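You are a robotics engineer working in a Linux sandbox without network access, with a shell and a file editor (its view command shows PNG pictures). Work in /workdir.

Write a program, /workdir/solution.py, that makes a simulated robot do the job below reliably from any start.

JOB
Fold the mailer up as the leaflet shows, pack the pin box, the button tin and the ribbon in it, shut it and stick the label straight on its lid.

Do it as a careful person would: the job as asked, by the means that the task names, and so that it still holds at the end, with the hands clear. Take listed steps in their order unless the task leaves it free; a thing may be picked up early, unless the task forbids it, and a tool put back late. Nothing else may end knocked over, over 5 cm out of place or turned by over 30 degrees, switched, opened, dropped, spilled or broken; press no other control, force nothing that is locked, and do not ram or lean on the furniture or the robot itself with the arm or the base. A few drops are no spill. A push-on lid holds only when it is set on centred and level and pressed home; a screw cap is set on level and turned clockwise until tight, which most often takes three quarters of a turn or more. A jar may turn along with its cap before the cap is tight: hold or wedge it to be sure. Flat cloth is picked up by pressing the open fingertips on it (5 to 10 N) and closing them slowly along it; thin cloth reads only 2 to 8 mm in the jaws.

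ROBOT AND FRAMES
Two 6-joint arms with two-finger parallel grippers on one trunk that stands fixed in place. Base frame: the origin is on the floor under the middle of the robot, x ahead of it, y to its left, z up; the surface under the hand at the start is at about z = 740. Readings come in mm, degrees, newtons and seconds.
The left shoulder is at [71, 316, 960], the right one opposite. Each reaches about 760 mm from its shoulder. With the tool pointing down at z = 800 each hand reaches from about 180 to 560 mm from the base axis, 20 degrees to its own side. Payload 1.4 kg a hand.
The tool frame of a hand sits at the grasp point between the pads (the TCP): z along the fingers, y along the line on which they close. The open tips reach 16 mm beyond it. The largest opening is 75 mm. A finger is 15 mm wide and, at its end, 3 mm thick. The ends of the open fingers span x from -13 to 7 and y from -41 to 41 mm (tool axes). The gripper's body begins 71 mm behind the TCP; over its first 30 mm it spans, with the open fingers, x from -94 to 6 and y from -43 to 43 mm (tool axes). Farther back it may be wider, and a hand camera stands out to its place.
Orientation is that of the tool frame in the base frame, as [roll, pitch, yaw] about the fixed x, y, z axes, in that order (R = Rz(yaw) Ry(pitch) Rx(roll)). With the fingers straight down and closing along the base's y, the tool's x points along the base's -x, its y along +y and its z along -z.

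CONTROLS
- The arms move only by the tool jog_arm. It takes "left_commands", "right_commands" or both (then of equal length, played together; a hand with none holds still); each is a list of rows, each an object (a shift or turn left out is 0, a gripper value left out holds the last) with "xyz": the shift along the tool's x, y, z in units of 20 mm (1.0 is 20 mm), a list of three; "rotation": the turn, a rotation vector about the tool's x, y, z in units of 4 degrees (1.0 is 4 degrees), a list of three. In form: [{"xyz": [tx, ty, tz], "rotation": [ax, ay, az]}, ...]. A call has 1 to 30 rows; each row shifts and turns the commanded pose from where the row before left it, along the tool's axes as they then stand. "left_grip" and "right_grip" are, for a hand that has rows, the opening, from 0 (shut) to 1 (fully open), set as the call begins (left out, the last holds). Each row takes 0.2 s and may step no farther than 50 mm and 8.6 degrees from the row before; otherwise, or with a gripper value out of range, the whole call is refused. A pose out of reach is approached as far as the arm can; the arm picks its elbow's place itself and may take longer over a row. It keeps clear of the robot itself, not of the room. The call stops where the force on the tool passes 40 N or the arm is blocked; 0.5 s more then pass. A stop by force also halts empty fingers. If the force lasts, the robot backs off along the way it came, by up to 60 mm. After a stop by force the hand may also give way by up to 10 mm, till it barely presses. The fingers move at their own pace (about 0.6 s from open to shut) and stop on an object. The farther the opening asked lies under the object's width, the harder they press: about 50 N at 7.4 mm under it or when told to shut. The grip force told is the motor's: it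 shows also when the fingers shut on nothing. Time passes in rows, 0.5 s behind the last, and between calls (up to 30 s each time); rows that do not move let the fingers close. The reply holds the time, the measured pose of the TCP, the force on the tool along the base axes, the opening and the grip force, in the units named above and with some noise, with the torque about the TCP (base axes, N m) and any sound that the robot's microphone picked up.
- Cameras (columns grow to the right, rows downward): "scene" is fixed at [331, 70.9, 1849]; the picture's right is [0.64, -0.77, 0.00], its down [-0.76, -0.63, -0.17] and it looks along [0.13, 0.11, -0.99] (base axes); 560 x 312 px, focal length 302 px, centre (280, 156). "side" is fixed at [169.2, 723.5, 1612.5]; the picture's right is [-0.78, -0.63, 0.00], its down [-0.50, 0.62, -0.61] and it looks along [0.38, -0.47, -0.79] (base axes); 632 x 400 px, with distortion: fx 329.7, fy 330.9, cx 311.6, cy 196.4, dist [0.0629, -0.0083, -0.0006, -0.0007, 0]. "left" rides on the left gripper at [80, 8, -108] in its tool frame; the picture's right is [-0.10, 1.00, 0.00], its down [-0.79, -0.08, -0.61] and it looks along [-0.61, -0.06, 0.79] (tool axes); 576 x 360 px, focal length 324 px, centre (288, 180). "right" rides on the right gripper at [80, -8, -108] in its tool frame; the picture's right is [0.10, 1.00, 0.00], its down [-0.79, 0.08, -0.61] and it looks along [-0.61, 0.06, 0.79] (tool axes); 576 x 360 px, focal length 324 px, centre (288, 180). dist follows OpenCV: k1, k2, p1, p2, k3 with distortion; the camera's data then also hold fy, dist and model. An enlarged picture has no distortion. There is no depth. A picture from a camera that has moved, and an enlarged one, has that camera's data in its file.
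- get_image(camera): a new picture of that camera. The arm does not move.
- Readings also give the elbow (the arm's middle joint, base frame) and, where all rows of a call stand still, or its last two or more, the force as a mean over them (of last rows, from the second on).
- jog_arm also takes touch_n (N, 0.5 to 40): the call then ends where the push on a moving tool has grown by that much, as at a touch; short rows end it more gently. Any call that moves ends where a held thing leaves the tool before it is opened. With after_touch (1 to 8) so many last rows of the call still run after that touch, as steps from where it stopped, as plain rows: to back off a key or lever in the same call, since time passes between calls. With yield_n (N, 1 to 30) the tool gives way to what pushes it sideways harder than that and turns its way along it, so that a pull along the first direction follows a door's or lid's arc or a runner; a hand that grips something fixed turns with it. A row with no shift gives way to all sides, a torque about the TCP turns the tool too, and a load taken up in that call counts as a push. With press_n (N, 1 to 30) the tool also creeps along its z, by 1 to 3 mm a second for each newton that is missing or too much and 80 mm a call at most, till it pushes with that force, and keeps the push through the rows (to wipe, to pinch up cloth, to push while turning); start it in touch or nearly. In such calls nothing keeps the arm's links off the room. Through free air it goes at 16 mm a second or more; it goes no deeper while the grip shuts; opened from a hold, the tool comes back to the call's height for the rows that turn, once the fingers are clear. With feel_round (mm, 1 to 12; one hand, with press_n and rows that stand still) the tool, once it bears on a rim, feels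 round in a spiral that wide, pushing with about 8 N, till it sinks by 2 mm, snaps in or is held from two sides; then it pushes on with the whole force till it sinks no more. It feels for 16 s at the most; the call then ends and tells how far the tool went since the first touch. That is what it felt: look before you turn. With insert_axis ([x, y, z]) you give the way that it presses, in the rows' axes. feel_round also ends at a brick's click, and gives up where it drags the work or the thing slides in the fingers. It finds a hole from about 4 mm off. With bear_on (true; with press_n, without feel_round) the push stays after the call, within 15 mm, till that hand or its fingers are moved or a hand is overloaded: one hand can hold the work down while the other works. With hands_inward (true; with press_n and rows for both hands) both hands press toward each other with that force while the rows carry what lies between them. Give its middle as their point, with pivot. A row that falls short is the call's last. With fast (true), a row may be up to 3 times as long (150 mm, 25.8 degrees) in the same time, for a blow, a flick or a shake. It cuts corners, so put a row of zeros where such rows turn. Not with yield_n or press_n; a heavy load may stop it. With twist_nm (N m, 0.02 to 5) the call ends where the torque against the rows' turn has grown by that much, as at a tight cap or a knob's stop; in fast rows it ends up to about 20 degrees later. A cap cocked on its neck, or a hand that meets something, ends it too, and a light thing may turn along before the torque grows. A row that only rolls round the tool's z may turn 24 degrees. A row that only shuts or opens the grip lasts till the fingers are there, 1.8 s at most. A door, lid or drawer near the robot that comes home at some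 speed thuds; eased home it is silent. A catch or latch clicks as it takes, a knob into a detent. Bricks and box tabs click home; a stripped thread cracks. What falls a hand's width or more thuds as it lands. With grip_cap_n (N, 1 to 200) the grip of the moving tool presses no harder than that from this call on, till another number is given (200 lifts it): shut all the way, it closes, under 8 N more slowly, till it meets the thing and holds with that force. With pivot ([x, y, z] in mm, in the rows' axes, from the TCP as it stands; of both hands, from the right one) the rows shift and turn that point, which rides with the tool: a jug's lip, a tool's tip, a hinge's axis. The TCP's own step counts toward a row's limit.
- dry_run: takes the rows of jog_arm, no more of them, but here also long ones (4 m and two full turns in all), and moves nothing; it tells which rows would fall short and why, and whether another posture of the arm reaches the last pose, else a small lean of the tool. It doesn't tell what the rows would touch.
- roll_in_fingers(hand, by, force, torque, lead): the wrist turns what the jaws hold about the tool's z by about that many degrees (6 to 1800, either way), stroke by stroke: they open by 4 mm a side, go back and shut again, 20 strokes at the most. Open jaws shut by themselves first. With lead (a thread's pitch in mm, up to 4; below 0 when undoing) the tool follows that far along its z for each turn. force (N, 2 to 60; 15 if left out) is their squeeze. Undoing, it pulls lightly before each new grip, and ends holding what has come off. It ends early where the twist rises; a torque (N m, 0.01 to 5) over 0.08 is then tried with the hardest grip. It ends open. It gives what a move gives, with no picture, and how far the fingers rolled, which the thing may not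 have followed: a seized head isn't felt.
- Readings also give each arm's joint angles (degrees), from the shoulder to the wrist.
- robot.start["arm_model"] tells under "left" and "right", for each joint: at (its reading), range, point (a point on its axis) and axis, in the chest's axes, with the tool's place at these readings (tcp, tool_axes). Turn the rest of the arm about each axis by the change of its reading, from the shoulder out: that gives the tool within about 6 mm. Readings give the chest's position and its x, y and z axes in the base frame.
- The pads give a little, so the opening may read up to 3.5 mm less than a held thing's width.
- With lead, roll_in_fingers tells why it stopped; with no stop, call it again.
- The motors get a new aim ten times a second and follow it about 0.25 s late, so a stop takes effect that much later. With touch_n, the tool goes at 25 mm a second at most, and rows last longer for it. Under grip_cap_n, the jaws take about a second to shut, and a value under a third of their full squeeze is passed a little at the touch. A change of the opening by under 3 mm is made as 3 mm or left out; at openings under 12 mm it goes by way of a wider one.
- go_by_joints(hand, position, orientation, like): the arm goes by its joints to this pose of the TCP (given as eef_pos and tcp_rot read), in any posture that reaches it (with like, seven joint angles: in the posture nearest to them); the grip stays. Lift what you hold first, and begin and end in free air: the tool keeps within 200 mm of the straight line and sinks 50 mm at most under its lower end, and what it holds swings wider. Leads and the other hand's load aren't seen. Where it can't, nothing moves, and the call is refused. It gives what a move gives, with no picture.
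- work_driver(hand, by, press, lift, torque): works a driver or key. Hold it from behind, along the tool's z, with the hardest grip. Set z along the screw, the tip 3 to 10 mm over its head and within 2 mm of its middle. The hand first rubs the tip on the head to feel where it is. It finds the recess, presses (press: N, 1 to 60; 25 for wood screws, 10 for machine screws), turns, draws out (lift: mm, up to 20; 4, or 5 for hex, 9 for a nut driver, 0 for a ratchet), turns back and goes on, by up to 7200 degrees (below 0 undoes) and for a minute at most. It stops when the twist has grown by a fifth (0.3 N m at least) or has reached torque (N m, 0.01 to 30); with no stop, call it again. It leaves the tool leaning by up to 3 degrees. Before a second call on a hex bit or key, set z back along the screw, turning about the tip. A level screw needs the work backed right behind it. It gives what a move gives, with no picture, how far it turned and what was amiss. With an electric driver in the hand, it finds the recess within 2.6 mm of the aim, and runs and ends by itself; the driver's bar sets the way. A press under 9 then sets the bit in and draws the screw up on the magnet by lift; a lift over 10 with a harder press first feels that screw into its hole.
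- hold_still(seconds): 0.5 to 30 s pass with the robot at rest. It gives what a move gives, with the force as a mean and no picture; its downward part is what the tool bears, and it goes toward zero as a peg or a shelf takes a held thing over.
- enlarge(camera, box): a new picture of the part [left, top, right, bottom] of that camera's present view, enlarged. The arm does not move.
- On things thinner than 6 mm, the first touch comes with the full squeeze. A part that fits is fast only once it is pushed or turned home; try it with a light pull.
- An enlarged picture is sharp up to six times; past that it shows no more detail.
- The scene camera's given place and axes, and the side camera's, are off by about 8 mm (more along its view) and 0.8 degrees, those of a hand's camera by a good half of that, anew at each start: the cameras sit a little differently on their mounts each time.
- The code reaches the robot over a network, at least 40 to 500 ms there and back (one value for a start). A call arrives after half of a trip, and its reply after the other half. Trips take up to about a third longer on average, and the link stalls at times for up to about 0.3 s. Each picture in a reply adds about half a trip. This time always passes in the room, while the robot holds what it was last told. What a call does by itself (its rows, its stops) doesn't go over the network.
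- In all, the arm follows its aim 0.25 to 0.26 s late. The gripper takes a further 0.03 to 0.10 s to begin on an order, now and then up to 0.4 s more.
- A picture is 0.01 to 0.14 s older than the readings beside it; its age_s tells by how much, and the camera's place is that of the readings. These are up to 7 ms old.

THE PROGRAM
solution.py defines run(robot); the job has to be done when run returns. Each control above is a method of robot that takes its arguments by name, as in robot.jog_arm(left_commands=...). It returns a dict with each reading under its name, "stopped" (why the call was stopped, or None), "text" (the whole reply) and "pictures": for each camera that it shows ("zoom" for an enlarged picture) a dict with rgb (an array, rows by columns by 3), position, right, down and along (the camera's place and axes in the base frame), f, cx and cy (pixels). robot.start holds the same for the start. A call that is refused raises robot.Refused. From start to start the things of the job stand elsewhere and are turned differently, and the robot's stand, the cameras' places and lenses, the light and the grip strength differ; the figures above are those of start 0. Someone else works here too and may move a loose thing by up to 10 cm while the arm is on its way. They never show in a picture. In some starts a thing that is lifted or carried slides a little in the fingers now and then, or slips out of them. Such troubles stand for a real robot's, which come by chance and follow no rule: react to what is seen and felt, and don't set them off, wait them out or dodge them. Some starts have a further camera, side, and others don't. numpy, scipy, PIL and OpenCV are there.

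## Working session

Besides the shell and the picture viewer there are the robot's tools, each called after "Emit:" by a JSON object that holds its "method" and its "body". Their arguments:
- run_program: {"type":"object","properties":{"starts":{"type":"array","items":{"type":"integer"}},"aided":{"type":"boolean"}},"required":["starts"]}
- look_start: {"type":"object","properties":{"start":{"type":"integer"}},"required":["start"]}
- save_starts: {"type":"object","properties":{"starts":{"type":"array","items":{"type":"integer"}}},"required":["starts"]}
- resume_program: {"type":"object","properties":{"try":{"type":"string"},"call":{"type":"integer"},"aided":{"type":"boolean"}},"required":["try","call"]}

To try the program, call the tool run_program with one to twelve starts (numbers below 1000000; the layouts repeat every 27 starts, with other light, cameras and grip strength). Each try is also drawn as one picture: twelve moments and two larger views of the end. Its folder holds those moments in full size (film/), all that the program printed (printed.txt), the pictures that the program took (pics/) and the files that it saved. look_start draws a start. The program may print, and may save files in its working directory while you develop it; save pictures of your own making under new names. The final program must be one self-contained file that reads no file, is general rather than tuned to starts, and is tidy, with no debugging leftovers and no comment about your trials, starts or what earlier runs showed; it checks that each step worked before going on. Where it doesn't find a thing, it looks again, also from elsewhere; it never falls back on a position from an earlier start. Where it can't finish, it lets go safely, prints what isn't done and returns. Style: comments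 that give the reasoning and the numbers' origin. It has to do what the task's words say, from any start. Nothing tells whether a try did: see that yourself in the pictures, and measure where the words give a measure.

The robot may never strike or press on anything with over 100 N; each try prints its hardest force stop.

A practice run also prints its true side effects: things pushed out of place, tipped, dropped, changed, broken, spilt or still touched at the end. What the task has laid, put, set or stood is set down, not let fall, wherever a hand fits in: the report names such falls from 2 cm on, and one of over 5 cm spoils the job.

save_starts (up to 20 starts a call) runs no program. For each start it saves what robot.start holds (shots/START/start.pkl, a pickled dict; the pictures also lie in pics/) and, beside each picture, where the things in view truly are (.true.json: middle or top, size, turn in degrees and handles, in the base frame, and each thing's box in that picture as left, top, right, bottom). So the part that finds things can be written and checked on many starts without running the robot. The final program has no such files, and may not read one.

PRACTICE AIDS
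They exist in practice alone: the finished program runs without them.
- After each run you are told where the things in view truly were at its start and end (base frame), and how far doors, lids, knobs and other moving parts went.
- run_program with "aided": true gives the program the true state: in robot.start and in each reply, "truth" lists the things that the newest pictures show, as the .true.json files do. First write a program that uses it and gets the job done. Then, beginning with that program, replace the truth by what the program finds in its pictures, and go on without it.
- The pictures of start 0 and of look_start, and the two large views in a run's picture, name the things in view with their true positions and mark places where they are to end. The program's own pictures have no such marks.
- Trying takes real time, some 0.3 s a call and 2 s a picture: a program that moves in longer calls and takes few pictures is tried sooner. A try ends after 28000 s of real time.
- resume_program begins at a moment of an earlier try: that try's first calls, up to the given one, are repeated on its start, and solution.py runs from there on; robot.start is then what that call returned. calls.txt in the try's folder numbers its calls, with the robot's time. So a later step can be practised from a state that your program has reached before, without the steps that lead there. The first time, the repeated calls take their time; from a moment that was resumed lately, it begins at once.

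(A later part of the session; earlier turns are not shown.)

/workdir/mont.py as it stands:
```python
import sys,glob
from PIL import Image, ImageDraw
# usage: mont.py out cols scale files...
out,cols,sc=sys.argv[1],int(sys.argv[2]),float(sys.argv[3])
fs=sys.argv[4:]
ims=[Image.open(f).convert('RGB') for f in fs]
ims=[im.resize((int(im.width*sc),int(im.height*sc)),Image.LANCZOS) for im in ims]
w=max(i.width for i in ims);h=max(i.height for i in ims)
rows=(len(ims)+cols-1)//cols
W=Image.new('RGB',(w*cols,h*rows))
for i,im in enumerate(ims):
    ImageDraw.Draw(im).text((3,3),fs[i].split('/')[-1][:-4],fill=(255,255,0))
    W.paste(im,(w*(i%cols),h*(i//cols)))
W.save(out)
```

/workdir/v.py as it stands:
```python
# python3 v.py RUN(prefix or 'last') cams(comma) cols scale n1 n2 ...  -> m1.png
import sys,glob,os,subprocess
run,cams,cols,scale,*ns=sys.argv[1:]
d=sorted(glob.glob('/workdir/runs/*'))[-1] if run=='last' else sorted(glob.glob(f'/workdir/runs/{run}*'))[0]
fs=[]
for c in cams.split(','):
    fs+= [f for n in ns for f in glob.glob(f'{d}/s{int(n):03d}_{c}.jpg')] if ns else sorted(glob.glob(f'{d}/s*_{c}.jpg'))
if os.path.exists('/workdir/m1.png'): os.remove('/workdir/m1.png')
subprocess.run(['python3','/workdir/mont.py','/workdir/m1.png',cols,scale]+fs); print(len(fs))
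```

```bash
cd /workdir && cat src/fold.py src/dev.py exp.py
```

```text
# ---------------------------------------------------------------------------------------------- folding

SIDE_PANELS = ['right outer wall', 'right wall top', 'right inner wall']
FARTHEST = 147         # degrees; beyond this a long wall's crease turns stiff
SPRING = 0.025          # N mm with which a crease pushes back, per mm of its length and degree past where it rests


def way(deg):
    return vec(cos(deg), sin(deg), 0)


def finger_toward(R, direction):
    return int(np.sign(R[:, 1] @ direction))


class Crease:
    """A panel's crease in a stroke's frame, at the place `along` it (u or v of the flat blank).

    A finger that comes from the side reaches `depth` mm past the panel's side edge."""

    def __init__(self, mailer, name, side, along, depth=0):
        panel, flip = PANELS[on_side(name, side)], vec(side, 1, 1)
        F = inv(mailer.M) @ mailer.frames[panel.parent]
        self.name, self.rest, self.spring, self.depth = name, mailer.angles[on_side(name, side)], SPRING * panel.length, depth
        self.point = flip * apply(F, panel.hinge + flip * np.abs(panel.axis) * along)
        self.flat, self.up = flip * (F[:3, :3] @ panel.out), flip * F[:3, 2]

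    def outward(self, deg):
        return cos(deg) * self.flat + sin(deg) * self.up

    def standoff(self, deg, R):
        """From the middle of the card to between the tips of shut fingers that touch it."""
        x, y, z = self.outward(deg + 90) @ R
        return CARD / 2 + max(max(6 * x, np.interp(back, FINGER_BACK, FINGER_HEEL) * x) + np.interp(back, FINGER_BACK, FINGER_THICK) * abs(y) - back * z
                              for back in (0, self.depth))

    def key(self, deg, radius, R, lean_on=0.0):
        """Shut fingers hold the panel at this angle. A crease gives way by half of what it is bent beyond 10 degrees."""
        force = self.spring * max(0, deg - max(self.rest, (deg - 10) / 2)) / radius
        point = self.point + radius * self.outward(deg) - self.standoff(deg, R) * self.outward(deg + 90)
        return Key(point, R, 0, 0, force * (self.outward(deg + 90) - lean_on * self.outward(deg)), {self.name: max(deg, self.rest)})

    def polar(self, point, R):
        """Angle of the panel and radius that fingertips at point stand for."""
        a, b = (point - self.point) @ self.flat, (point - self.point) @ self.up
        deg, radius = wrap(heading((a, b)) - 90) + 90, np.hypot(a, b)
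        return deg + np.degrees(self.standoff(deg + 8, R) / radius), radius


def holding(u, v, toward, tilt, roll=0, width=0, force=20, during=({},)):
    """The fingertips press on the card, while the creases pass through the angles of during."""
    R = lean(toward, tilt, toward + roll)
    down = Key((u, v, CARD + 6 * abs(R[2, 0]) + 3 * abs(R[2, 1])), R, width)
    keys = [down.back(45).moved(10 * Z), down.moved(8 * Z), down]
    return keys + [down.moved(0, push=-force * Z, angles=angles) for angles in during] + [keys[0].moved(0, angles=during[-1])]


def hold(bench, stroke, alone=False):
    keys = stroke.keys
    bench.begin(stroke, alone)
    bench.poise(stroke, keys[1])
    bench.go(stroke, *keys[2:4], mm=4)


def let_go(bench, stroke):
    bench.go(stroke, *stroke.keys[2::-1])


def slide(bench, goal):
    """Press on an outer wall and take the blank along: the pads grip card twice as well as the table does."""
    D = inv(bench.mailer.M) @ goal

    def make(toward, tilt, u):
        keys = holding(u, -8, toward, tilt, width=56, force=10)[:4]
        start = pose(keys[3].point, keys[3].R)
        way_there = (D @ start - start)[:3, 3]
        drag = keys[3].push + 4.5 * way_there / max(np.linalg.norm(way_there), 10)
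        carried = [Key(T[:3, 3], T[:3, :3], 56, push=drag) for T in (between(start, D @ start, t) for t in (0, 0.5, 1))]
        return keys + carried + [Key(apply(D, key.point), D[:3, :3] @ key.R, 56, push=key.push) for key in keys[::-1]]

    headings = {base + off: abs(off) / 10 for base in (0, 180) for off in (0, -20, 20, -40, 40)}
    stroke = bench.choose(variants(bench.body.arms, make, (), side=1, toward=headings, tilt=around(0, 15, 1, 2), u={124: 0, -124: 0}), 'slide the blank')
    hold(bench, stroke, alone=True)
    bench.go(stroke, *stroke.keys[4:], mm=12, deg=5)
    bench.mailer = Mailer(goal, bench.mailer.angles)


def crack(bench, arm, name, edge, v):
    """Lift the edge (at u = edge) of a small flat panel off the table, where nothing can get under it.

    One fingertip presses on the card behind the crease and the other stands on the table at the edge. The jaws close,
    but not so far that the first could slide over the crease, and the hand tips about it. A third of that stays."""
    length = edge - PANELS[name].at
    span = min(length + 10, 64)

    def make(camera, deg, tilt):
        R = turn(Y, 3) @ lean(camera, tilt, camera)
        pivot, inner = vec(edge - span, v, CARD + 6 * sin(abs(tilt))), finger_toward(R, -X)
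        down = Key(pivot - 7 * X, R, span + 11, inner)
        tipped = [Key(pivot - 2 * X, turn(Y, -a) @ R, span, inner, -20 * Z, {name: a}) for a in np.linspace(0, deg, 4)]
        return [down.moved(45 * Z), down.moved(5 * Z), down.moved(0, push=-3 * Z)] + tipped + [tipped[-1].back(25).moved(25 * Z, width=75)]

    stroke = bench.choose(variants([arm], make, [name], camera={-90: 0, 90: 0}, deg=around(48, 8, 3, 0, 2), tilt=around(0, 6, 2, 2, 3)), 'lift the ' + name)
    _, near, down, *tipped, away = stroke.keys
    bench.begin(stroke)
    bench.poise(stroke, near)
    bench.go(stroke, down, mm=2)
    bench.go(stroke, *[tipped[0].moved(0, push=down.push)] * 2, grip_cap_n=13)
    bench.go(stroke, tipped[0])
    bench.go(stroke, tipped[0], *tipped, deg=12, mm=40, squeeze=span - length + 5, fast=True)
    peek(bench, 'tipped', stroke, down.finger)
    bench.go(stroke, tipped[-1].moved(0, width=75, push=0 * Z), away, grip_cap_n=200)
    bench.mailer = bench.mailer.folded({name: 17}, arm.side)


def floor_holders(bench, arm, v, during):
    return variants([arm], lambda **how: holding(during=during, force=16, **how), (), v=around(v, 12, 1, 1), u=around(60, 20, 1, 1),
                    toward=around(-10, 15, 2, 1), tilt=around(34, 8, 2, 1), roll=around(0, 30, 2, 0, 0.3))


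def by_ear(name, deg, ear_deg, slant, camera):
    """The jaws hold a wall's ear, coming from slant degrees above the ear's own direction."""
    f, ear = PANELS[name].out[1], 'right ' + name.replace('wall', 'ear')
    angles = {name: deg, ear: ear_deg}
    F = about(PANELS[name].hinge, PANELS[name].axis, deg) @ about(PANELS[ear].hinge, PANELS[ear].axis, ear_deg)
    return Key(apply(F, (110, f * 85, CARD / 2)), F[:3, :3] @ axes(-way(f * slant), camera * f * way(f * slant - 90)), CARD, push=-5 * Z, angles=angles)


def stays(deg):
    """What stays of a fold that was held for some seconds."""
    return 0.63 * (deg - 10)


def wall_stroke(bench, name, arm, slant, camera):
    """How far one grip can take a wall. The ear's crease is a free joint on the way: bend it as the arm needs."""
    touch = [name, 'right ' + name.replace('wall', 'ear')]
    rest, ear_rest = (bench.mailer.angles[on_side(part, arm.side)] for part in touch)

    def opened(deg, ear_deg, ear_lies):
        key = by_ear(name, deg, ear_deg, slant, camera).moved(0, width=44, push=0 * Z)
        key.point[2] = max(key.point[2], 4 + 22 * abs(key.R[2, 1]))
        return [key.moved(42 * turn(PANELS[name].axis, deg) @ vec(cos(ear_lies), 0, sin(ear_lies))), key]

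    def fits(*keys):
        return bench.examine(Stroke(arm, arm.side, lambda: keys, {}, 0, touch), 3) >= 3

    for cost, deg, ear_deg in sorted((late / 5 + abs(bent) / 15, rest + late, ear_rest + bent) for late in (0, 6, 12) for bent in (0, 12, -12, 24, -24)):
        if fits(by_ear(name, deg, ear_deg, slant, camera), *opened(deg, ear_deg, ear_rest)):
            break
    else:
        return None
    path = [(deg, ear_deg)]
    for deg in np.linspace(deg, FARTHEST, int((FARTHEST - deg) / 9) + 2)[1:]:
        # From upright on, bending the ear back keeps the hand off the table.
        wish = np.interp(deg, [95, FARTHEST], [ear_rest, -20])
        steps = sorted(path[-1][1] + vec(0, 7, -7, 14, -14), key=lambda ear_deg: abs(ear_deg - wish))
        ear_deg = next((e for e in steps if -40 < e < 65 and fits(by_ear(name, deg, e, slant, camera))), None)
        if ear_deg is None:
            break
        path.append((deg, ear_deg))
    home = [step for step in path if step[0] > stays(path[-1][0]) - 3][::-1]
    keys = opened(*path[0], ear_rest) + [by_ear(name, *step, slant, camera) for step in path + home] + opened(*home[-1], home[-1][1])[::-1]
    stroke = Stroke(arm, arm.side, lambda: keys, {}, cost + (FARTHEST - path[-1][0]) / 4, touch)
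    stroke.info = slant, camera, np.array(path).T.round()
    return stroke if stays(path[-1][0]) > min(rest + 6, 80) else None


def turn_wall(bench, name):
    """The jaws take the wall by an ear and turn it about its crease, which needs no second hand."""
    raised = [arm for arm in bench.body.arms if bench.mailer.angles[name] + bench.mailer.angles[f'{arm.name} {name.replace("wall", "ear")}'] > 8]
    strokes = [wall_stroke(bench, name, arm, slant, camera) for arm in raised for slant in range(0, 66, 8) for camera in (1, -1)]
    stroke = bench.choose(sorted(filter(None, strokes), key=lambda stroke: stroke.cost), 'fold the ' + name)
    keys = stroke.keys
    top = int(np.argmax([key.angles[name] for key in keys]))
    bench.begin(stroke, alone=True)
    bench.poise(stroke, keys[1])
    bench.go(stroke, *[keys[2].moved(0, push=-1 * Z)] * 3, squeeze=CARD); peek(bench, 'shut', stroke)
    bench.go(stroke, *keys[2:top + 1], squeeze=CARD)
    bench.body.wait(7); peek(bench, 'held', stroke)
    bench.go(stroke, *keys[top:-2], squeeze=CARD)
    bench.go(stroke, keys[-2], *keys[-2:])
    bench.mailer = bench.mailer.folded({**keys[-1].angles, name: stays(keys[top].angles[name])}, stroke.side)


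def ear_stroke(bench, arm, name, most):
    """Shut fingers sweep an ear in. They keep low and push along the wall, which the least outward force would unfold."""
    f = PANELS[PANELS[name].parent].out[1]
    crease = Crease(bench.mailer, name, arm.side, f * 63)

    def make(toward, tilt):
        R = lean(toward, tilt, toward - 90)
        behind = crease.key(crease.rest - 35, 38, R)
        sweep = [crease.key(deg, 35, R, lean_on=-np.interp(deg, [90, 125], [0, 0.7])) for deg in np.linspace(crease.rest, most, 7)]
        home = [crease.key(deg, radius, R).moved(0, push=0 * Z, angles={name: max(deg, 85)}) for deg, radius in ((most - 20, 36), (90, 37), (60, 43))]
        return [behind.moved(40 * X + 20 * Z), behind] + sweep + home + [home[-1].back(50)]

    return bench.choose(variants([arm], make, [name], toward=around(-20 if f > 0 else -5, 8, 2, 1), tilt=around(56, 6, 2, 0)), 'fold the ' + name)


def fold_ear(bench, arm, name, most=140):
    stroke = ear_stroke(bench, arm, name, most)
    keys = stroke.keys
    bench.begin(stroke)
    bench.poise(stroke, keys[1])
    bench.go(stroke, *keys[2:9], mm=10); peek(bench, f'{keys[8].point}', stroke)
    bench.body.wait(6); peek(bench, f'{keys[8].push}', stroke)
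    bench.go(stroke, *keys[9:], mm=10)


def raise_side(bench, arm, holder=None):
    """Shut fingers lift the inner wall's edge, slide on to the outer wall and push that upright."""
    names = SIDE_PANELS
    crease = Crease(bench.mailer, names[0], arm.side, 0)

    def make(toward, tilt, roll):
        R = lean(toward, tilt, toward + roll)
        keys = [Key((u, 0, z), R, 0) for u, z in ((255, 45), (235, 5), (198, 5), (188, 30), (155, 40))]
        keys += [crease.key(deg, 48, R) for deg in (70, 85, 100)]
        return keys + [Key((u, 0, z), R, 0, angles={names[0]: 55}) for u, z in ((150, 45), (190, 90))]

    stroke = bench.choose(variants([arm], make, names, toward=around(0, 15, 2, 2), tilt=around(55, 6, 2, 0), roll=around(-90, 30, 0, 2)), 'raise the ' + names[0])
    keys = stroke.keys
    bench.begin(stroke)
    bench.poise(stroke, keys[1])
    bench.go(stroke, *keys[2:5], mm=10); peek(bench, f'{keys[4].point}', stroke)
    bench.go(stroke, *keys[5:8], mm=10); peek(bench, f'{keys[7].point}', stroke)
    bench.urge(stroke, keys[7], keys[7]); peek(bench, f'{keys[7].point}', stroke)
    bench.body.wait(4)
    bench.go(stroke, *keys[8:])


def roll_side(bench, arm):
    """One fingertip backs the outer wall, the other takes the inner wall over and down, and the jaws shut on both."""
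    names = SIDE_PANELS

    def straddle(outer, over, height, pitch, v, radius=40):
        angles = dict(zip(names, (outer, over / 2, over / 2)))
        frames = Mailer(np.eye(4), angles).frames
        a, b = (apply(frames[name], vec(PANELS[name].at + r, 0, 0)) for name, r in ((names[0], height), (names[2], radius)))
        R = turn(Y, heading((a[0] - b[0], b[2] - a[2]))) @ lean(-90, pitch, -90)
        return Key((a + b) / 2 + v * Y, R, np.linalg.norm(a - b), angles=angles)

    def make(pitch, v):
        keys = [straddle(*step, pitch, v) for step in ((85, 50, 48), (90, 90, 48), (90, 115, 46), (90, 135, 37), (90, 155, 26), (90, 180, 21))]
        wide = keys[-1].moved(0, width=40)
        return [keys[0].moved(by * X, angles={}) for by in (110, 70)] + keys + [wide, wide.back(70)]

    stroke = bench.choose(variants([arm], make, names + ['right back ear', 'right front ear'], pitch=around(20, 6, 2, 3), v=around(0, 10, 2, 0)), 'roll the ' + names[2])
    keys = stroke.keys
    bench.begin(stroke)
    for key in keys[2:-2]:
        bench.go(stroke, key.moved(0, push=vec(-2, 0, -2))); peek(bench, f'{key.point} {key.width:.0f}', stroke)
    bench.go(stroke, *[key.moved(0, push=vec(-2, 0, -2))] * 3, squeeze=10); peek(bench, f'shut', stroke)
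    bench.body.wait(3)
    bench.go(stroke, *[keys[-2]] * 3); peek(bench, f'open', stroke)
    bench.go(stroke, keys[-1])

import pickle, os, sys
DIGITS = 0
np.set_printoptions(suppress=True, precision=1, linewidth=200)
class Counting:
    def __init__(self, robot): self.r, self.n, self.start, self.Refused = robot, 0, robot.start, robot.Refused
    def __getattr__(self, k):
        f = getattr(self.r, k)
        def g(**kw):
            self.n += 1
            self.last = f(**kw)
            if k in ('jog_arm', 'hold_still', 'go_by_joints'):
                for l in self.last['text'].splitlines():
                    if not (l.startswith(('time', 'chest', 'stops so')) or 'joints allow' in l or any(l.split(':')[0].endswith(e) for e in ('eef_pos', 'tcp_rot', 'force', 'moment', 'width', 'angles', 'elbow'))): print(f'   ({self.n})', l[:250])
            return self.last
        return g
def save(body, tag, **kw):
    r = body.robot; body.wait(); body.robot = None
    pickle.dump(dict(body=body.__dict__ and {k: v for k, v in body.__dict__.items() if k not in ('left', 'right', 'arms')}, left=body.left.__dict__ | {'chain': body.left.chain.__dict__}, right=body.right.__dict__ | {'chain': body.right.chain.__dict__}, n=r.n, start=r.start, **kw), open(f'{tag}.pkl', 'wb'))
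    body.robot = r
    print('SAVED', tag, 'call', r.n)
def load(robot, path):
    d = pickle.load(open(path, 'rb'))
    r = Counting(robot); r.n = d['n']; r.start = d['start']
    body = Body(r); body.__dict__.update(d['body']); body.robot = r
    for a in body.arms:
        ch = a.chain; ch.__dict__.update(d[a.name]['chain']); a.__dict__.update(d[a.name]); a.chain = ch
    return body, d
SHORT = {'front wall': 'F', 'back wall': 'B', 'lid': 'LID', 'tuck flap': 'T', 'right front ear': 'rfe', 'left front ear': 'lfe', 'right back ear': 'rbe', 'left back ear': 'lbe', 'right outer wall': 'RO', 'left outer wall': 'LO', 'right wall top': 'RT', 'left wall top': 'LT', 'right inner wall': 'RI', 'left inner wall': 'LI', 'right lid wing': 'rw', 'left lid wing': 'lw'}
def snap(body, M, tag='', at=(0, 30, 30), size=170, cams=('side',)):
    r = body.robot; seen = {}; ns = []
    for cam in cams:
        if cam in ('left', 'right'):
            rep = r.get_image(camera=cam)
        else:
            pic = Picture(r.start['pictures'][cam]); p = apply(M, at)
            c = pic.pixels(p); s = size * pic.f / np.linalg.norm(p - pic.T[:3, 3]); k = pic.size[0] / pic.size[1]
            rep = r.enlarge(camera=cam, box=[int(v) for v in np.clip([c[0] - s * k, c[1] - s, c[0] + s * k, c[1] + s], 0, np.tile(pic.size, 2))])
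        ns.append(r.n)
        for p in rep.get('pictures', {}).values(): cv2.imwrite(f's{ns[0]:03d}_{cam}.jpg', p['rgb'][..., ::-1])
        for t in rep.get('truth', []): seen[t['name']] = t
    s = ' '.join(f"{v}={seen['mailer ' + k]['now']:.{DIGITS}f}" for k, v in SHORT.items() if 'mailer ' + k in seen and abs(seen['mailer ' + k]['now']) >= .5)
    if 'mailer' in seen:
        m = seen['mailer']; e = inv(M) @ CORR @ true_M(seen); s += f" | M {e[0, 3]:.1f} {e[1, 3]:.1f} {heading(e[:, 0]):.1f}" + (f" tilt {m['tilt']}" if m['tilt'] else '')
    print(f'[{ns[0]}] {tag}: {s}', body.heard); body.heard = ''
    return seen
def say(a, M, tag=''):
    print('   ', tag, a.name, 'now', apply(inv(M), a.now[:3, 3]), 'aim', apply(inv(M), a.aim[:3, 3]), 'F', M[:3, :3].T @ a.force, 'w', a.width, 'q', a.q.round())
def true_M(seen):
    a = seen['mailer']; ang = {k: seen['mailer ' + k]['now'] for k in SHORT if 'mailer ' + k in seen}
    def known(k): return k == 'floor' or (k in ang and known(PANELS[k].parent))
    ks = [k for k in ang if known(PANELS[k].parent)]; m = Mailer(np.eye(4), ang)
    def res(x):
        M = on_table(*x); out = [x - vec(*a['centre'][:2], a['yaw'])]
        for k in ks:
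            F = M @ m.frames[PANELS[k].parent]; e = apply(inv(F), seen['mailer ' + k]['pivot']) - PANELS[k].hinge
            out.append([e @ PANELS[k].out] + ([e @ PANELS[k].axis] if 'ear' not in k and 'wing' not in k else []))
        return np.concatenate(out)
    return on_table(*least_squares(res, vec(*a['centre'][:2], a['yaw']), loss='soft_l1').x)
def note(what, *strokes):
    for s in strokes: print('  *', what, s.arm.name, str(getattr(s, 'info', {k: round(float(v)) for k, v in s.how.items()})).replace('\n', '').replace('.', '').replace('  ', ''), {k: round(v) for k, v in s.why.items() if v < 15})
PEEK = dict(at=(0, 30, 30), size=170, cams=('side', 'scene'))
def peek(bench, tag, stroke=None, finger=0, update=False, **kw):
    if stroke: tag += f' tip {bench.fingertip(stroke, finger)} w {stroke.arm.width} f {bench.mailer.M[:3, :3].T @ stroke.arm.felt * vec(stroke.side, 1, 1)}'
    seen = snap(bench.body, bench.mailer.M, tag, **{**PEEK, **kw})
    if update and 'mailer' in seen:
        bench.mailer = Mailer(CORR @ true_M(seen), {**bench.mailer.angles, **{k: seen['mailer ' + k]['now'] for k in SHORT if 'mailer ' + k in seen}})
    return seen
def block(T, size):
    g = [np.linspace(-s / 2, s / 2, int(s / 15) + 2) for s in size[:2]] + [np.linspace(0, size[2], int(size[2] / 15) + 2)]
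    p = np.array(list(itertools.product(*g)))
    return apply(T, p[(np.abs(p[:, 0]) == size[0] / 2) | (np.abs(p[:, 1]) == size[1] / 2) | (p[:, 2] == size[2])])
def resume(robot, path):
    body, d = load(robot, '/workdir/runs/' + path)
    for a in body.arms:
        if 'wanted' not in d[a.name]: a.wanted = a.aim_q
    return Bench(body, Mailer(d['M'], d.get('angles')), THINGS2), d
def keep(bench, tag, **kw):
    save(bench.body, tag, M=bench.mailer.M, angles=bench.mailer.angles, things=bench.things, **kw)
CORR = on_table(343.8, -8, -85.61) @ inv(on_table(342.1, -5, -85.69))
THINGS2 = np.vstack([block(on_table(576,-270,-113)@pose(43*Y),(120,118,75)), block(on_table(394,351,136),(100,230,24))])
def run(robot):
    bench, d = resume(robot, '047_start2/d.pkl'); L, R = arms = bench.body.arms
    PEEK.update(at=(70, 0, 30), size=90, cams=('side', 'scene'))
    crack(bench, R, 'right inner wall', 220.2, -28)
    peek(bench, 'cracked', update=True)
    holder = bench.choose(floor_holders(bench, L, 0, [{}]), 'hold')
    hold(bench, holder, True)
    for ear in ('right front ear', 'right back ear'):
        fold_ear(bench, R, ear); peek(bench, ear, update=True)
    keep(bench, 'e')
    raise_side(bench, R)
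    peek(bench, 'raised', update=True)
    keep(bench, 'f')
    roll_side(bench, R)
    peek(bench, 'rolled', update=True)
    keep(bench, 'g')
```

```bash
cd /workdir && python3 v.py 048 side,scene 4 0.75 312 315 318 322; cat runs/048_start2/printed.txt | cut -c1-220 | tail -50
```

```text
8
  * lift the right inner wall right {'camera': -90, 'deg': 48, 'tilt': 6} {'card': -5, 'reach': 9, 'table': 13}
[228] tipped tip [156.5 -28.5   5.1] w 58.7 f [ -0.3   0.1 -19.7]: F=80 B=74 rfe=9 rbe=2 RT=1 RI=52 | M -0.3 -0.1 0.1 
[231] cracked: F=80 B=74 rfe=9 rbe=2 RT=1 RI=24 | M 0.4 -0.3 -0.1 
  * hold left {'v': 0, 'u': 60, 'toward': -10, 'tilt': 34, 'roll': 0} {}
  * fold the right front ear right {'toward': -13, 'tilt': 50} {'card': 8}
[251] [ 67.9 -23.8  20.2] tip [ 58.  -29.2  24.5] w 0.0 f [ 2.1 -1.3  0.9]: F=72 B=74 rfe=152 lfe=1 rbe=2 lbe=-6 LO=1 RT=1 | M 0.0 -0.1 0.0 
[254] [-3.5 -0.9 -0.2] tip [ 58.7 -30.3  24.1] w 0.0 f [ 1.8 -1.2  0.8]: F=72 B=74 rfe=152 lfe=1 rbe=2 lbe=-6 LO=1 RT=1 | M 0.1 -0.1 0.0 
[257] right front ear: F=72 B=74 rfe=90 lfe=1 lbe=-6 LO=1 RT=1 RI=24 | M 0.1 -0.1 0.0 
  * fold the right back ear right {'toward': -36, 'tilt': 50} {'card': 7}
[267] [65.9 28.  21.9] tip [55.6 23.8 27.7] w 0.0 f [0.1 0.4 0.2]: F=72 B=73 rfe=90 lfe=1 rbe=144 lbe=-6 LO=1 | M 0.2 0.1 -0.2 
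[270] [-3.5  0.9 -0.3] tip [55.7 23.7 27.3] w 0.0 f [0.3 0.3 0.5]: F=72 B=73 rfe=90 lfe=1 rbe=144 lbe=-6 LO=1 | M 0.2 0.1 -0.2 
[273] right back ear: F=72 rfe=90 lfe=1 rbe=85 lbe=-6 LO=1 RT=1 RI=24 | M 0.2 0.2 -0.1 
SAVED e call 275
  * raise the right outer wall right {'toward': -15, 'tilt': 55, 'roll': -90} {'card': 4}
[284] [155.   0.  40.] tip [160.9   1.1  31.2] w 0.0 f [-1.6 -0.9  0.1]: F=72 rfe=90 lfe=1 rbe=85 lbe=-6 RO=26 LO=1 RT=4 RI=27 | M 0.1 -0.1 -0.0 
[287] [89.1  0.  49.5] tip [93.7  0.6 45.8] w 0.0 f [-4.4 -0.5 -1. ]: F=72 rfe=106 lfe=1 rbe=107 lbe=-6 RO=95 LO=1 RI=25 | M -0.4 0.2 0.2 
[290] [89.1  0.  49.5] tip [93.2 -2.9 42.2] w 0.0 f [-5.4 -0.6 -0.8]: F=72 rfe=111 lfe=1 rbe=112 lbe=-6 RO=96 LO=0 RI=25 | M -0.4 0.2 0.2 
[294] raised: F=70 B=70 lfe=1 lbe=-6 RO=54 LO=0 RI=25 | M -0.2 0.1 0.1 
SAVED f call 296
  * roll the right inner wall right {'pitch': 20, 'v': 0} {}
[300] [84.   0.  73.6] 57 tip [85.7 -7.3 63.5] w 57.1 f [-1.9  0.1 -1.9]: F=70 rfe=105 lfe=1 rbe=105 lbe=-6 RO=95 LO=0 RT=7 RI=36 | M -0.1 0.1 0.1 
[303] [71.6  0.  59.2] 50 tip [67.8 -3.3 58.4] w 50.2 f [-0.8  0.1 -1.5]: F=69 rfe=113 lfe=1 rbe=113 lbe=-6 RO=97 LO=0 RT=24 RI=62 | M -0.1 0.1 0.1 
[306] [72.7  0.  49.1] 44 tip [67.5 -2.3 48.9] w 44.2 f [-0.9  0.2 -1.2]: F=69 rfe=114 lfe=1 rbe=113 lbe=-6 RO=97 LO=0 RT=25 RI=86 | M -0.1 0.1 0.1 
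[309] [76.1  0.  38.2] 37 tip [70.2 -1.8 44.8] w 38.0 f [-1.7  1.5 -5.4]: F=69 rfe=114 lfe=1 rbe=113 lbe=-6 RO=98 LO=0 RT=22 RI=101 | M -0.1 0.0 0.1 
[312] [81.5  0.  27.9] 27 tip [80.2 -0.3 32.1] w 26.7 f [-2.2  0.6 -3.9]: F=68 rfe=95 lfe=1 rbe=95 lbe=-6 RO=92 LO=0 RT=22 RI=129 | M -0.1 0.1 0.1 
[315] [89.8  0.  22.5] 10 tip [89.3 -1.6 20.8] w 10.9 f [-1.7  0.1 -1.4]: F=68 rfe=90 lfe=1 rbe=90 lbe=-6 RO=90 LO=0 RT=56 RI=122 | M -0.0 0.1 0.1 
[318] shut tip [90.5 -1.7 20.5] w 8.2 f [-1.9  0.  -1.4]: F=68 rfe=90 lfe=1 rbe=90 lbe=-6 RO=90 LO=0 RT=58 RI=122 | M -0.0 0.1 0.1 
[322] open tip [89.4  0.7 20.9] w 40.3 f [ 0.4 -0.2  1. ]: F=68 rfe=89 lfe=1 rbe=89 lbe=-6 RO=89 LO=0 RT=47 RI=111 | M -0.1 0.3 0.0 
[325] rolled: F=68 B=68 rfe=86 lfe=1 lbe=-6 RO=56 LO=0 RT=32 RI=71 | M -0.1 0.1 -0.1 
SAVED g call 327
```

View /workdir/m1.png

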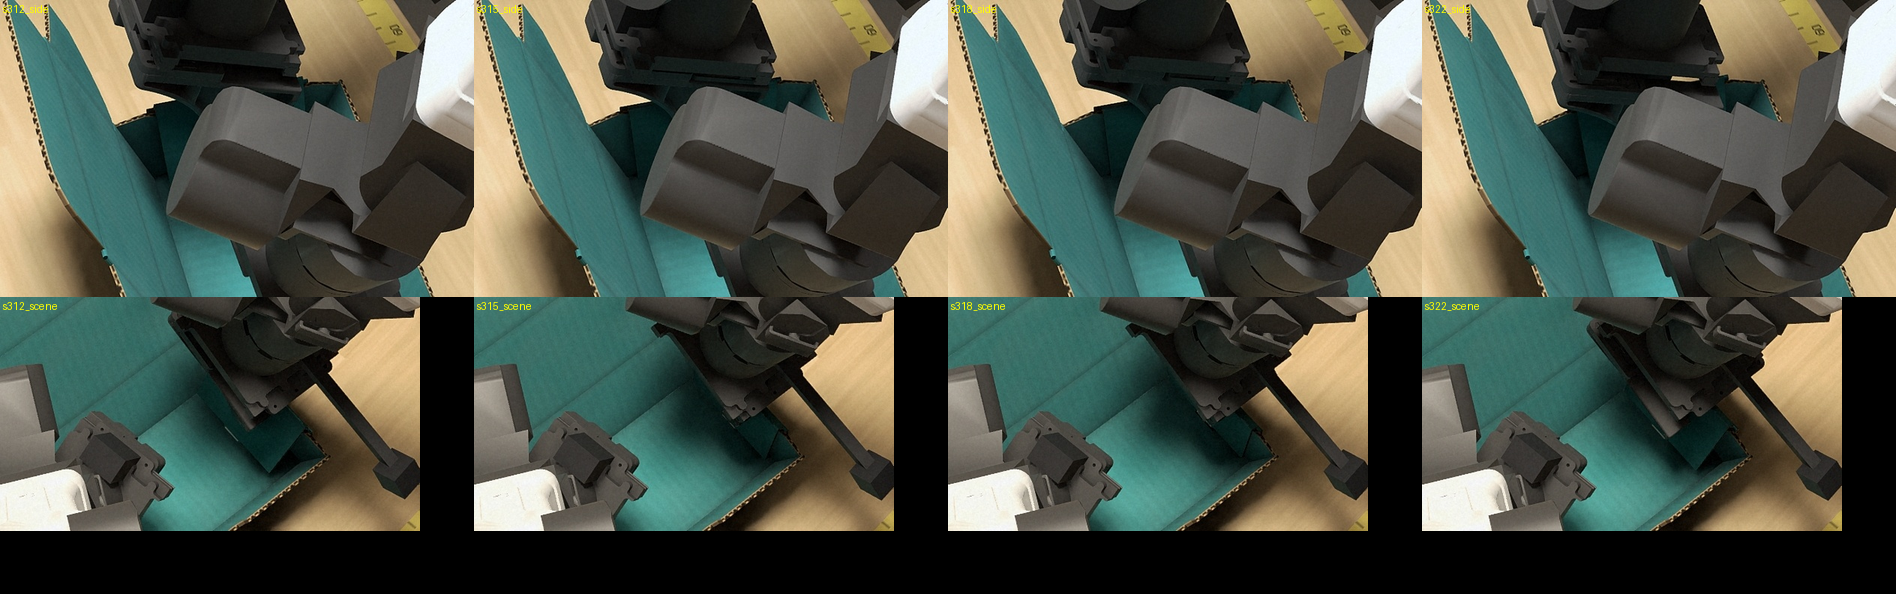

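```bash
cd /workdir && cat src/see.py src/cal.py
```

```text
# ---------------------------------------------------------------------------------------------- pictures

TABLE = 740.0
CARD = 3.0


class Picture:
    def __init__(self, data):
        self.rgb, self.f, self.centre = data['rgb'], data['f'], vec(data['cx'], data['cy'])
        R = Rot.from_matrix(np.column_stack([data['right'], data['down'], data['along']])).as_matrix()
        self.T = pose(data['position'], R)
        self.size = vec(*self.rgb.shape[1::-1])

    def pixels(self, pts):
        p = apply(inv(self.T), pts)
        return self.centre + self.f * p[..., :2] / np.maximum(p[..., 2:], 1)

    def rays(self, px):
        px = np.asarray(px, float)
        return np.concatenate([(px - self.centre) / self.f, np.ones(px.shape[:-1] + (1,))], -1)

    def on_level(self, px, z):
        d = self.rays(px) @ self.T[:3, :3].T
        return self.T[:3, 3] + d * (z - self.T[2, 3]) / np.minimum(d[..., 2:], -0.02)

    def tealness(self):
        """Over 0.2 on the card, under -0.1 on the wood, in light and in shadow."""
        im = cv2.GaussianBlur(self.rgb.astype(np.float32), (0, 0), 0.7)
        return ((im[..., 1] + im[..., 2]) / 2 - im[..., 0]) / (im.mean(2) + 15), im

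    def card_edges(self):
        """Points (to a fraction of a pixel) where card borders on wood: there the red is half way up."""
        t, im = self.tealness()
        k = np.ones((5, 5), np.uint8)
        near = (cv2.dilate(np.uint8(t > 0.2), k) & cv2.dilate(np.uint8((t < -0.05) & (im.mean(2) > 70)), k)) > 0
        hi, lo = cv2.dilate(im[..., 0], k), cv2.erode(im[..., 0], k)
        s, out = im[..., 0] - (hi + lo) / 2, []
        for dy, dx in ((0, 1), (1, 0)):
            cut = np.s_[:s.shape[0] - dy, :s.shape[1] - dx]
            a, b = s[cut], s[dy:, dx:]
            y, x = np.nonzero((a * b < 0) & near[cut] & (np.abs(a - b) > 0.12 * (hi - lo)[cut]))
            w = a[y, x] / (a[y, x] - b[y, x])
            out.append(np.c_[x + dx * w + 0.5, y + dy * w + 0.5])
        return np.vstack(out)


# ---------------------------------------------------------------------------------------------- the blank
# The mailer's frame: origin on the table under the middle of the floor panel, x (u) to the right along the long
# side, y (v) toward the lid, z up. The cut was measured from pictures of the flat blank, in mm.

def quarter(cu, cv, r, a0, a1):
    return [(cu + r * cos(a), cv + r * sin(a)) for a in np.linspace(a0, a1, 7)]


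def mirrored(half):
    return half + [(-u, v) for u, v in half[::-1]]


EAR = [(90.5, 52.3), (131, 52.9), (134.6, 56.6), (134.6, 92.2), (110, 106.6), (90.5, 107.9)]
WING = [(82.6, 112.8), (97.7, 116.6), (109.3, 124), (122.6, 137.3), (133.8, 152.8), (133.8, 179.7), (82.6, 197.4)]
FLAP = [(77.3, 205)] + quarter(55.3, 237, 22, 0, 90)
FRONT = quarter(0, -110, 10, 90, 0) + [(90.5, -110)]
SIDE = [(90.5, 49.6), (155, 50.4), (155, 46.3), (220.2, 43.2)]
OUTLINE = mirrored(FRONT + [(u, -v) for u, v in EAR[::-1] + SIDE] + SIDE[::-1] + EAR + [(90.5, 110.5), (82.6, 110.5)]
                   + WING + [(82.6, 205)] + FLAP)
SLOT = [(84.3, -11), (89.3, -11), (89.3, 11), (84.3, 11)]


class Blank:
    """Signed distance from the flat blank's outline, and fits of pictures to it."""
    FINE, CORNER = 3, vec(320, 200)

    def __init__(self):
        mask = np.zeros((560 * self.FINE, 640 * self.FINE), np.uint8)
        for shape, value in ((OUTLINE, 1), (SLOT, 0), ([(-u, v) for u, v in SLOT], 0)):
            cv2.fillPoly(mask, [np.int32((np.array(shape) + self.CORNER) * self.FINE * 16 + 0.5)], value, shift=4)
        inside, outside = (cv2.distanceTransform(m, cv2.DIST_L2, cv2.DIST_MASK_PRECISE) for m in (mask, 1 - mask))
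        self.field = cv2.GaussianBlur(outside - inside + 0.5, (0, 0), 1) / self.FINE

    def distance(self, pts):
        return ndimage.map_coordinates(self.field, ((pts[:, :2] + self.CORNER) * self.FINE).T[::-1], output=float, order=1, mode='nearest')

    def misfit(self, camera, rays):
        """How far edge rays pass the outline (of the card's top or bottom face), in mm as seen from 250 mm."""
        d, o = rays @ camera[:3, :3].T, camera[:3, 3]
        reach = [(z - o[2]) / np.minimum(d[:, 2:], -0.05) for z in (CARD, 0)]
        return np.minimum(*[self.distance(o + d * t) for t in reach]) * 250 / reach[0][:, 0]

    def find(self, pic):
        """The blank's pose from a picture that shows most of it, and the share of edge points that agree."""
        n, parts, stats, _ = cv2.connectedComponentsWithStats(np.uint8(pic.tealness()[0] > 0.2))
        edges = pic.card_edges()
        if n < 2 or len(edges) < 50:
            return None, 0
        card = np.uint8(parts == 1 + np.argmax(stats[1:, 4]))
        edges = edges[cv2.dilate(card, np.ones((7, 7), np.uint8))[tuple(np.int32(edges).T[::-1])] > 0]
        pts = pic.on_level(edges, TABLE + CARD)[::max(1, len(edges) // 400)]
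        middle = pic.on_level(np.argwhere(card)[::5, ::-1] + 0.5, TABLE + CARD).mean(0)
        best = None
        for yaw in range(0, 360, 20):
            x = np.r_[(middle - turn(Z, yaw) @ vec(0, 55, 0))[:2], yaw]      # the area's middle is at v = 55
            for scale in (15, 3):
                fit = least_squares(lambda x: self.distance(apply(inv(on_table(*x)), pts)), x, loss='cauchy', f_scale=scale, max_nfev=20)
                x = fit.x
            if best is None or fit.cost < best.cost:
                best = fit
        return on_table(*best.x), np.mean(np.abs(best.fun) < 4)

    def place_camera(self, camera, rays):
        """The camera pose (in the mailer's frame) near the given one that fits best, and the share that agrees."""
        x = np.zeros(6)
        for scale in (12, 4, 1.5, 0.5):
            x = least_squares(lambda x: np.r_[self.misfit(camera @ nudge(x), rays), x * vec(1, 1, 1, 3, 3, 3) * scale / 40],
                              x, loss='cauchy', f_scale=scale, x_scale=[4, 4, 4, 1, 1, 1], max_nfev=25).x
        return camera @ nudge(x), np.abs(self.misfit(camera @ nudge(x), rays)) < 1


def on_table(x, y, yaw):
    return pose(vec(x, y, TABLE), turn(Z, yaw))


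# ---------------------------------------------------------------------------------------------- calibration

TIP_CORNERS = np.array([[5.3, -39, 15.5], [5.3, 39, 15.5]])     # of the open fingers, toward the camera; tool axes


def fingertips(pics, mount):
    """Where the two open fingertips show. They alone stay dark in all pictures of a hand."""
    green = np.percentile([p.rgb[..., 1] for p in pics], 80, axis=0).astype(np.float32)
    c = apply(inv(mount), TIP_CORNERS)
    out = []
    for x, y in np.int32(pics[0].centre + pics[0].f * c[:, :2] / c[:, 2:]):
        cut = cv2.resize(green[y - 40:y + 50, x - 45:x + 45], None, fx=4, fy=4, interpolation=cv2.INTER_CUBIC)
        level = (np.percentile(cut, 2) + np.median(cut[:80])) / 2
        n, parts, stats, _ = cv2.connectedComponentsWithStats(np.uint8(cut < level))
        if n < 2:
            return None
        rows, cols = np.nonzero(parts == 1 + np.argmax(stats[1:, 4]))
        top = rows < rows.min() + 8
        out.append([x - 45 + (cols[top].mean() + 0.5) / 4, y - 40 + (rows[top].mean() + 0.5) / 4])
    return np.array(out)


def adjust(blank, views, M):
    """Fit the blank's pose and each arm's motor zeros and camera mount to views {arm: pictures of the flat blank}."""
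    seen, tips = {}, {}
    for arm, pics in views.items():
        tips[arm], seen[arm] = fingertips(pics, arm.mount), []
        for pic in pics:
            rays = pic.rays(pic.card_edges())
            rays = rays[::max(1, len(rays) // 350)]
            if len(rays) < 100:
                continue
            camera, good = blank.place_camera(inv(M) @ pic.T, rays)
            if good.mean() > 0.6:
                # What the view tells about its camera's pose, as a weight; play in the joints limits it.
                J = np.array([blank.misfit(camera @ nudge(e), rays[good]) - blank.misfit(camera @ nudge(-e), rays[good])
                              for e in 0.1 * np.eye(6)]).T / 0.2 / 0.6
                spread = np.linalg.inv(J.T @ J + 1e-4 * np.eye(6)) + np.diag(vec(0.5, 0.5, 0.5, 0.12, 0.12, 0.12) ** 2)
                seen[arm].append((pic.q + FLEX * arm.chain.weight(pic.q), inv(camera), np.linalg.cholesky(np.linalg.inv(spread)).T))
        if len(seen[arm]) < 4:
            return None
    # Expected sizes of the errors, from the robot's description: motor zeros in degrees, then the mount.
    usual = vec(1, 0.7, 0.7, 1, 2.5, 1.5, 5, 5, 8, 0.5, 0.5, 0.5)

    def unpack(x):
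        return M @ pose([x[0], x[1], 0], turn(Z, x[2])), x[3:].reshape(-1, 12) * usual

    def residuals(x):
        blank_pose, errors = unpack(x)
        out = [x[3:]]
        for (arm, views_of_arm), e in zip(seen.items(), errors):
            mount = arm.mount @ nudge(e[6:])
            for q, camera, weight in views_of_arm:
                D = camera @ inv(blank_pose) @ arm.chain.fk(q + e[:6]) @ mount
                out.append(weight @ np.r_[D[:3, 3], np.degrees(cv2.Rodrigues(D[:3, :3])[0].ravel())])
            if tips[arm] is not None:
                c, pic = apply(inv(mount), TIP_CORNERS), views[arm][0]
                out.append((pic.centre + pic.f * c[:, :2] / c[:, 2:] - tips[arm]).ravel() / 0.4)
        return np.concatenate(out)

    fit = least_squares(residuals, np.zeros(3 + 12 * len(seen)))
    fit = least_squares(residuals, fit.x, loss='soft_l1', f_scale=2.5)
    M, errors = unpack(fit.x)
    return M, errors, np.sqrt(np.mean(fit.fun ** 2))


def rest_pose(arm):
    """High and to its own side, where the arm hides little of the table."""
    return pose(vec(200, -arm.side * 470, 1000), axes(-Z, x=-X))


def rest(body, *arms):
    for arm in arms:
        body.rise(arm, 170)
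    body.play({arm: body.swing(arm, rest_pose(arm)) for arm in arms})


HAND = np.array([[95, 0, -135], [-98, 65, -62], [-98, -65, -62], [6, 65, -62], [6, -65, -62], [0, 41, 0], [0, -41, 0]])


def view_poses(arm, M, count):
    """Poses over the blank that show much of its outline, with the joints as unlike as can be."""
    rng, found = np.random.default_rng(0), []
    for _ in range(4000):
        T = pose(apply(M, rng.uniform([-130, -110, 80], [130, 110, 170])),
                 turn(Z, rng.uniform(-180, 180)) @ turn(np.r_[rng.normal(size=2), 0], rng.uniform(0, 48)) @ axes(-Z, x=-X))
        eye, sight = apply(T, [80, 0, -124]), T[:3, :3] @ vec(-0.45, 0, 0.89)
        hit = apply(inv(M), eye + sight * (TABLE - eye[2]) / sight[2])
        if sight[2] > -0.6 or np.hypot(hit[0], hit[1] - 40) > 100 or eye[2] < TABLE + 210 or apply(T, HAND[:5])[:, 2].min() < 860:
            continue
        q, left = arm.solve(T)
        if left < 0.5 and arm.room(q) > 6:
            found.append((q, T))
            if len(found) == 80:
                break
    if len(found) < count:
        raise Trouble(f'the {arm.name} hand cannot get a view of the blank')
    qs = np.array([q for q, _ in found]) / vec(15, 15, 25, 20, 20, 60)
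    chosen = [0]
    while len(chosen) < count:
        chosen.append(np.argmax(np.linalg.norm(qs[:, None] - qs[chosen], axis=2).min(1)))
    return [found[i][1] for i in sorted(chosen, key=lambda i: qs[i, 5])]


def calibrate(body, blank):
    """The readings are degrees off, the scene camera by centimetres. The flat blank is a known target for both."""
    rest(body, *body.arms)
    M, share = blank.find(body.look('scene'))
    views = {}
    for arm in body.arms:
        views[arm] = []
        for T in view_poses(arm, M, 9):
            body.fly(arm, T)
            body.wait()
            views[arm].append(body.look(arm.name))
        rest(body, arm)
    M, errors, rms = adjust(blank, views, M)
    for arm, e in zip(views, errors):
        arm.offset, arm.mount = arm.offset + e[:6], arm.mount @ nudge(e[6:])
    print('calibrated', M[:2, 3].round(1), round(heading(M[:, 0]), 1), round(rms, 2), errors.round(1))
    return M
```

```bash
cd /workdir && cat dry.py ex.py v.py lib.py b.sh; python3 v.py 048 side,scene 3 0.9 294 303 325
```

```text
import sys,io,contextlib,os
src=open('/workdir/solution.py').read(); exec(compile(src,'solution.py','exec'))
import pickle
os.makedirs('/tmp/dry',exist_ok=True); os.chdir('/tmp/dry')
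class Fake:
    Refused=Exception
    def __init__(s): s.start=None; s.b=None; s.T={}
    def rep(s):
        r={'stopped':None,'text':'','time':0}
        for a in s.b.arms:
            T=a.chain.fk(a.aim_q);a.wanted=a.aim_q;n=a.name
            r.update({n+'_eef_pos':T[:3,3],n+'_tcp_rot':Rot.from_matrix(T[:3,:3]).as_euler('xyz',degrees=True),n+'_joint angles':np.insert(a.aim_q,2,0),n+'_force':np.zeros(3),n+'_moment':np.zeros(3),n+'_width':a.grip*75})
        return r
    def jog_arm(s,**k): return s.rep()
    def hold_still(s,**k): return s.rep()
    def enlarge(s,**k): return {}
    def get_image(s,**k): return {}
f=Fake(); _load=load
_row=Arm.row; worst={}
def row(a,q,*x):
    S=Shape(a,q[:6],a.grip*75); o=f.b.other(a); p,r=S.points()
    for k,v in (('trunk',S.from_trunk()),('arm',S.from_arm(Shape(o,o.aim_q,o.grip*75))),('table',(p[:,2]-r)[np.linalg.norm(p-S.T[:3,3],axis=1)>55].min()-TABLE)):
        if v<4: worst[k]=min(worst.get(k,99),round(v))
    return _row(a,q,*x)
Arm.row=row
def load(r,p):
    b,d=_load(r,p); f.b=b; return b,d
import collections
def snap(*a,**k):
    if worst: print('TIGHT before',a[2],worst,file=sys.stderr); worst.clear()
    return collections.defaultdict(lambda:{'now':0})
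import time; t0=time.time()
def keep(*a,**k): pass
if 1: run(f)
else:
    with contextlib.redirect_stdout(io.StringIO()): run(f)
print('dry ok',round(time.time()-t0,1),'s')
from lib import *
class NoRobot:
    start=pickle.load(open('/workdir/shots/2/start.pkl','rb'))
def mk(x=360,y=0,yaw=-90,**ang):
    inv_={v:k for k,v in SHORT.items()}
    return Bench(Body(NoRobot),Mailer(on_table(x,y,yaw),{inv_[k]:v for k,v in ang.items()}),np.empty((0,3)))
def explore(bench,arm,make,touch=(),beside=(),n=250,side=None,top=3,**ranges):
    rng=np.random.default_rng(1); lo,hi=np.array(list(ranges.values()),float).T; res=[]
    def ev(x,least):
        s=Stroke(arm,side or arm.side,make,dict(zip(ranges,x)),0,touch); v=bench.examine(s,least)
        if v>=least and beside:
            s.why['arm']=min(a.from_arm(b)-8 for a in s.shapes for b in beside); v=min(v,s.why['arm'])
        return (v if v>=least else v-100),x,s
    res=sorted([ev(rng.uniform(lo,hi),-25) for _ in range(n)],key=lambda r:-r[0])[:top]; out=[]
    for r in res:
        for k in range(n//3):
            c=ev(np.clip(r[1]+rng.normal(size=len(lo))*(hi-lo)*.07,lo,hi),r[0])
            if c[0]>r[0]: r=c
        print(round(r[0]),{k:round(v) for k,v in r[2].how.items()},{k:round(v) for k,v in r[2].why.items() if v<r[0]+6}); out.append(r)
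    return max(out,key=lambda r:r[0])[2]
class Stop(Exception): pass
def perkey(b,s):
    row=[]
    for k in s.keys:
        t=Stroke(s.arm,s.side,lambda:[k],{},0,s.touch); v=b.examine(t,-200); w=min(t.why,key=t.why.get); row.append(f'{v:4.0f}{w[:3]}')
    print(s.arm.name,{k:round(float(v)) for k,v in s.how.items()},' '.join(row))
def spy(b,fn,*a,want={},count=2):
    def cp(strokes,*r,**k):
        for s in strokes:
            if want and all(s.how[k]==v for k,v in want.items()): perkey(b,s)
        for sc,s in b.ranked(strokes,count=count): print(round(sc,1),end=' '); perkey(b,s)
        raise Stop
    b.choose=b.choose_pair=cp
    try: fn(b,*a)
    except Stop: pass
# python3 v.py RUN(prefix or 'last') cams(comma) cols scale n1 n2 ...  -> m1.png
import sys,glob,os,subprocess
run,cams,cols,scale,*ns=sys.argv[1:]
d=sorted(glob.glob('/workdir/runs/*'))[-1] if run=='last' else sorted(glob.glob(f'/workdir/runs/{run}*'))[0]
fs=[]
for c in cams.split(','):
    fs+= [f for n in ns for f in glob.glob(f'{d}/s{int(n):03d}_{c}.jpg')] if ns else sorted(glob.glob(f'{d}/s*_{c}.jpg'))
if os.path.exists('/workdir/m1.png'): os.remove('/workdir/m1.png')
subprocess.run(['python3','/workdir/mont.py','/workdir/m1.png',cols,scale]+fs); print(len(fs))
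import re
_s=open('/workdir/solution.py').read()
exec(compile(_s,'solution.py','exec'))
cd /workdir; cat src/base.py src/arm.py src/shape.py src/see.py src/box.py src/plan.py src/cal.py src/work.py src/fold.py src/dev.py exp.py > solution.py; python3 -m py_compile solution.py
6
```

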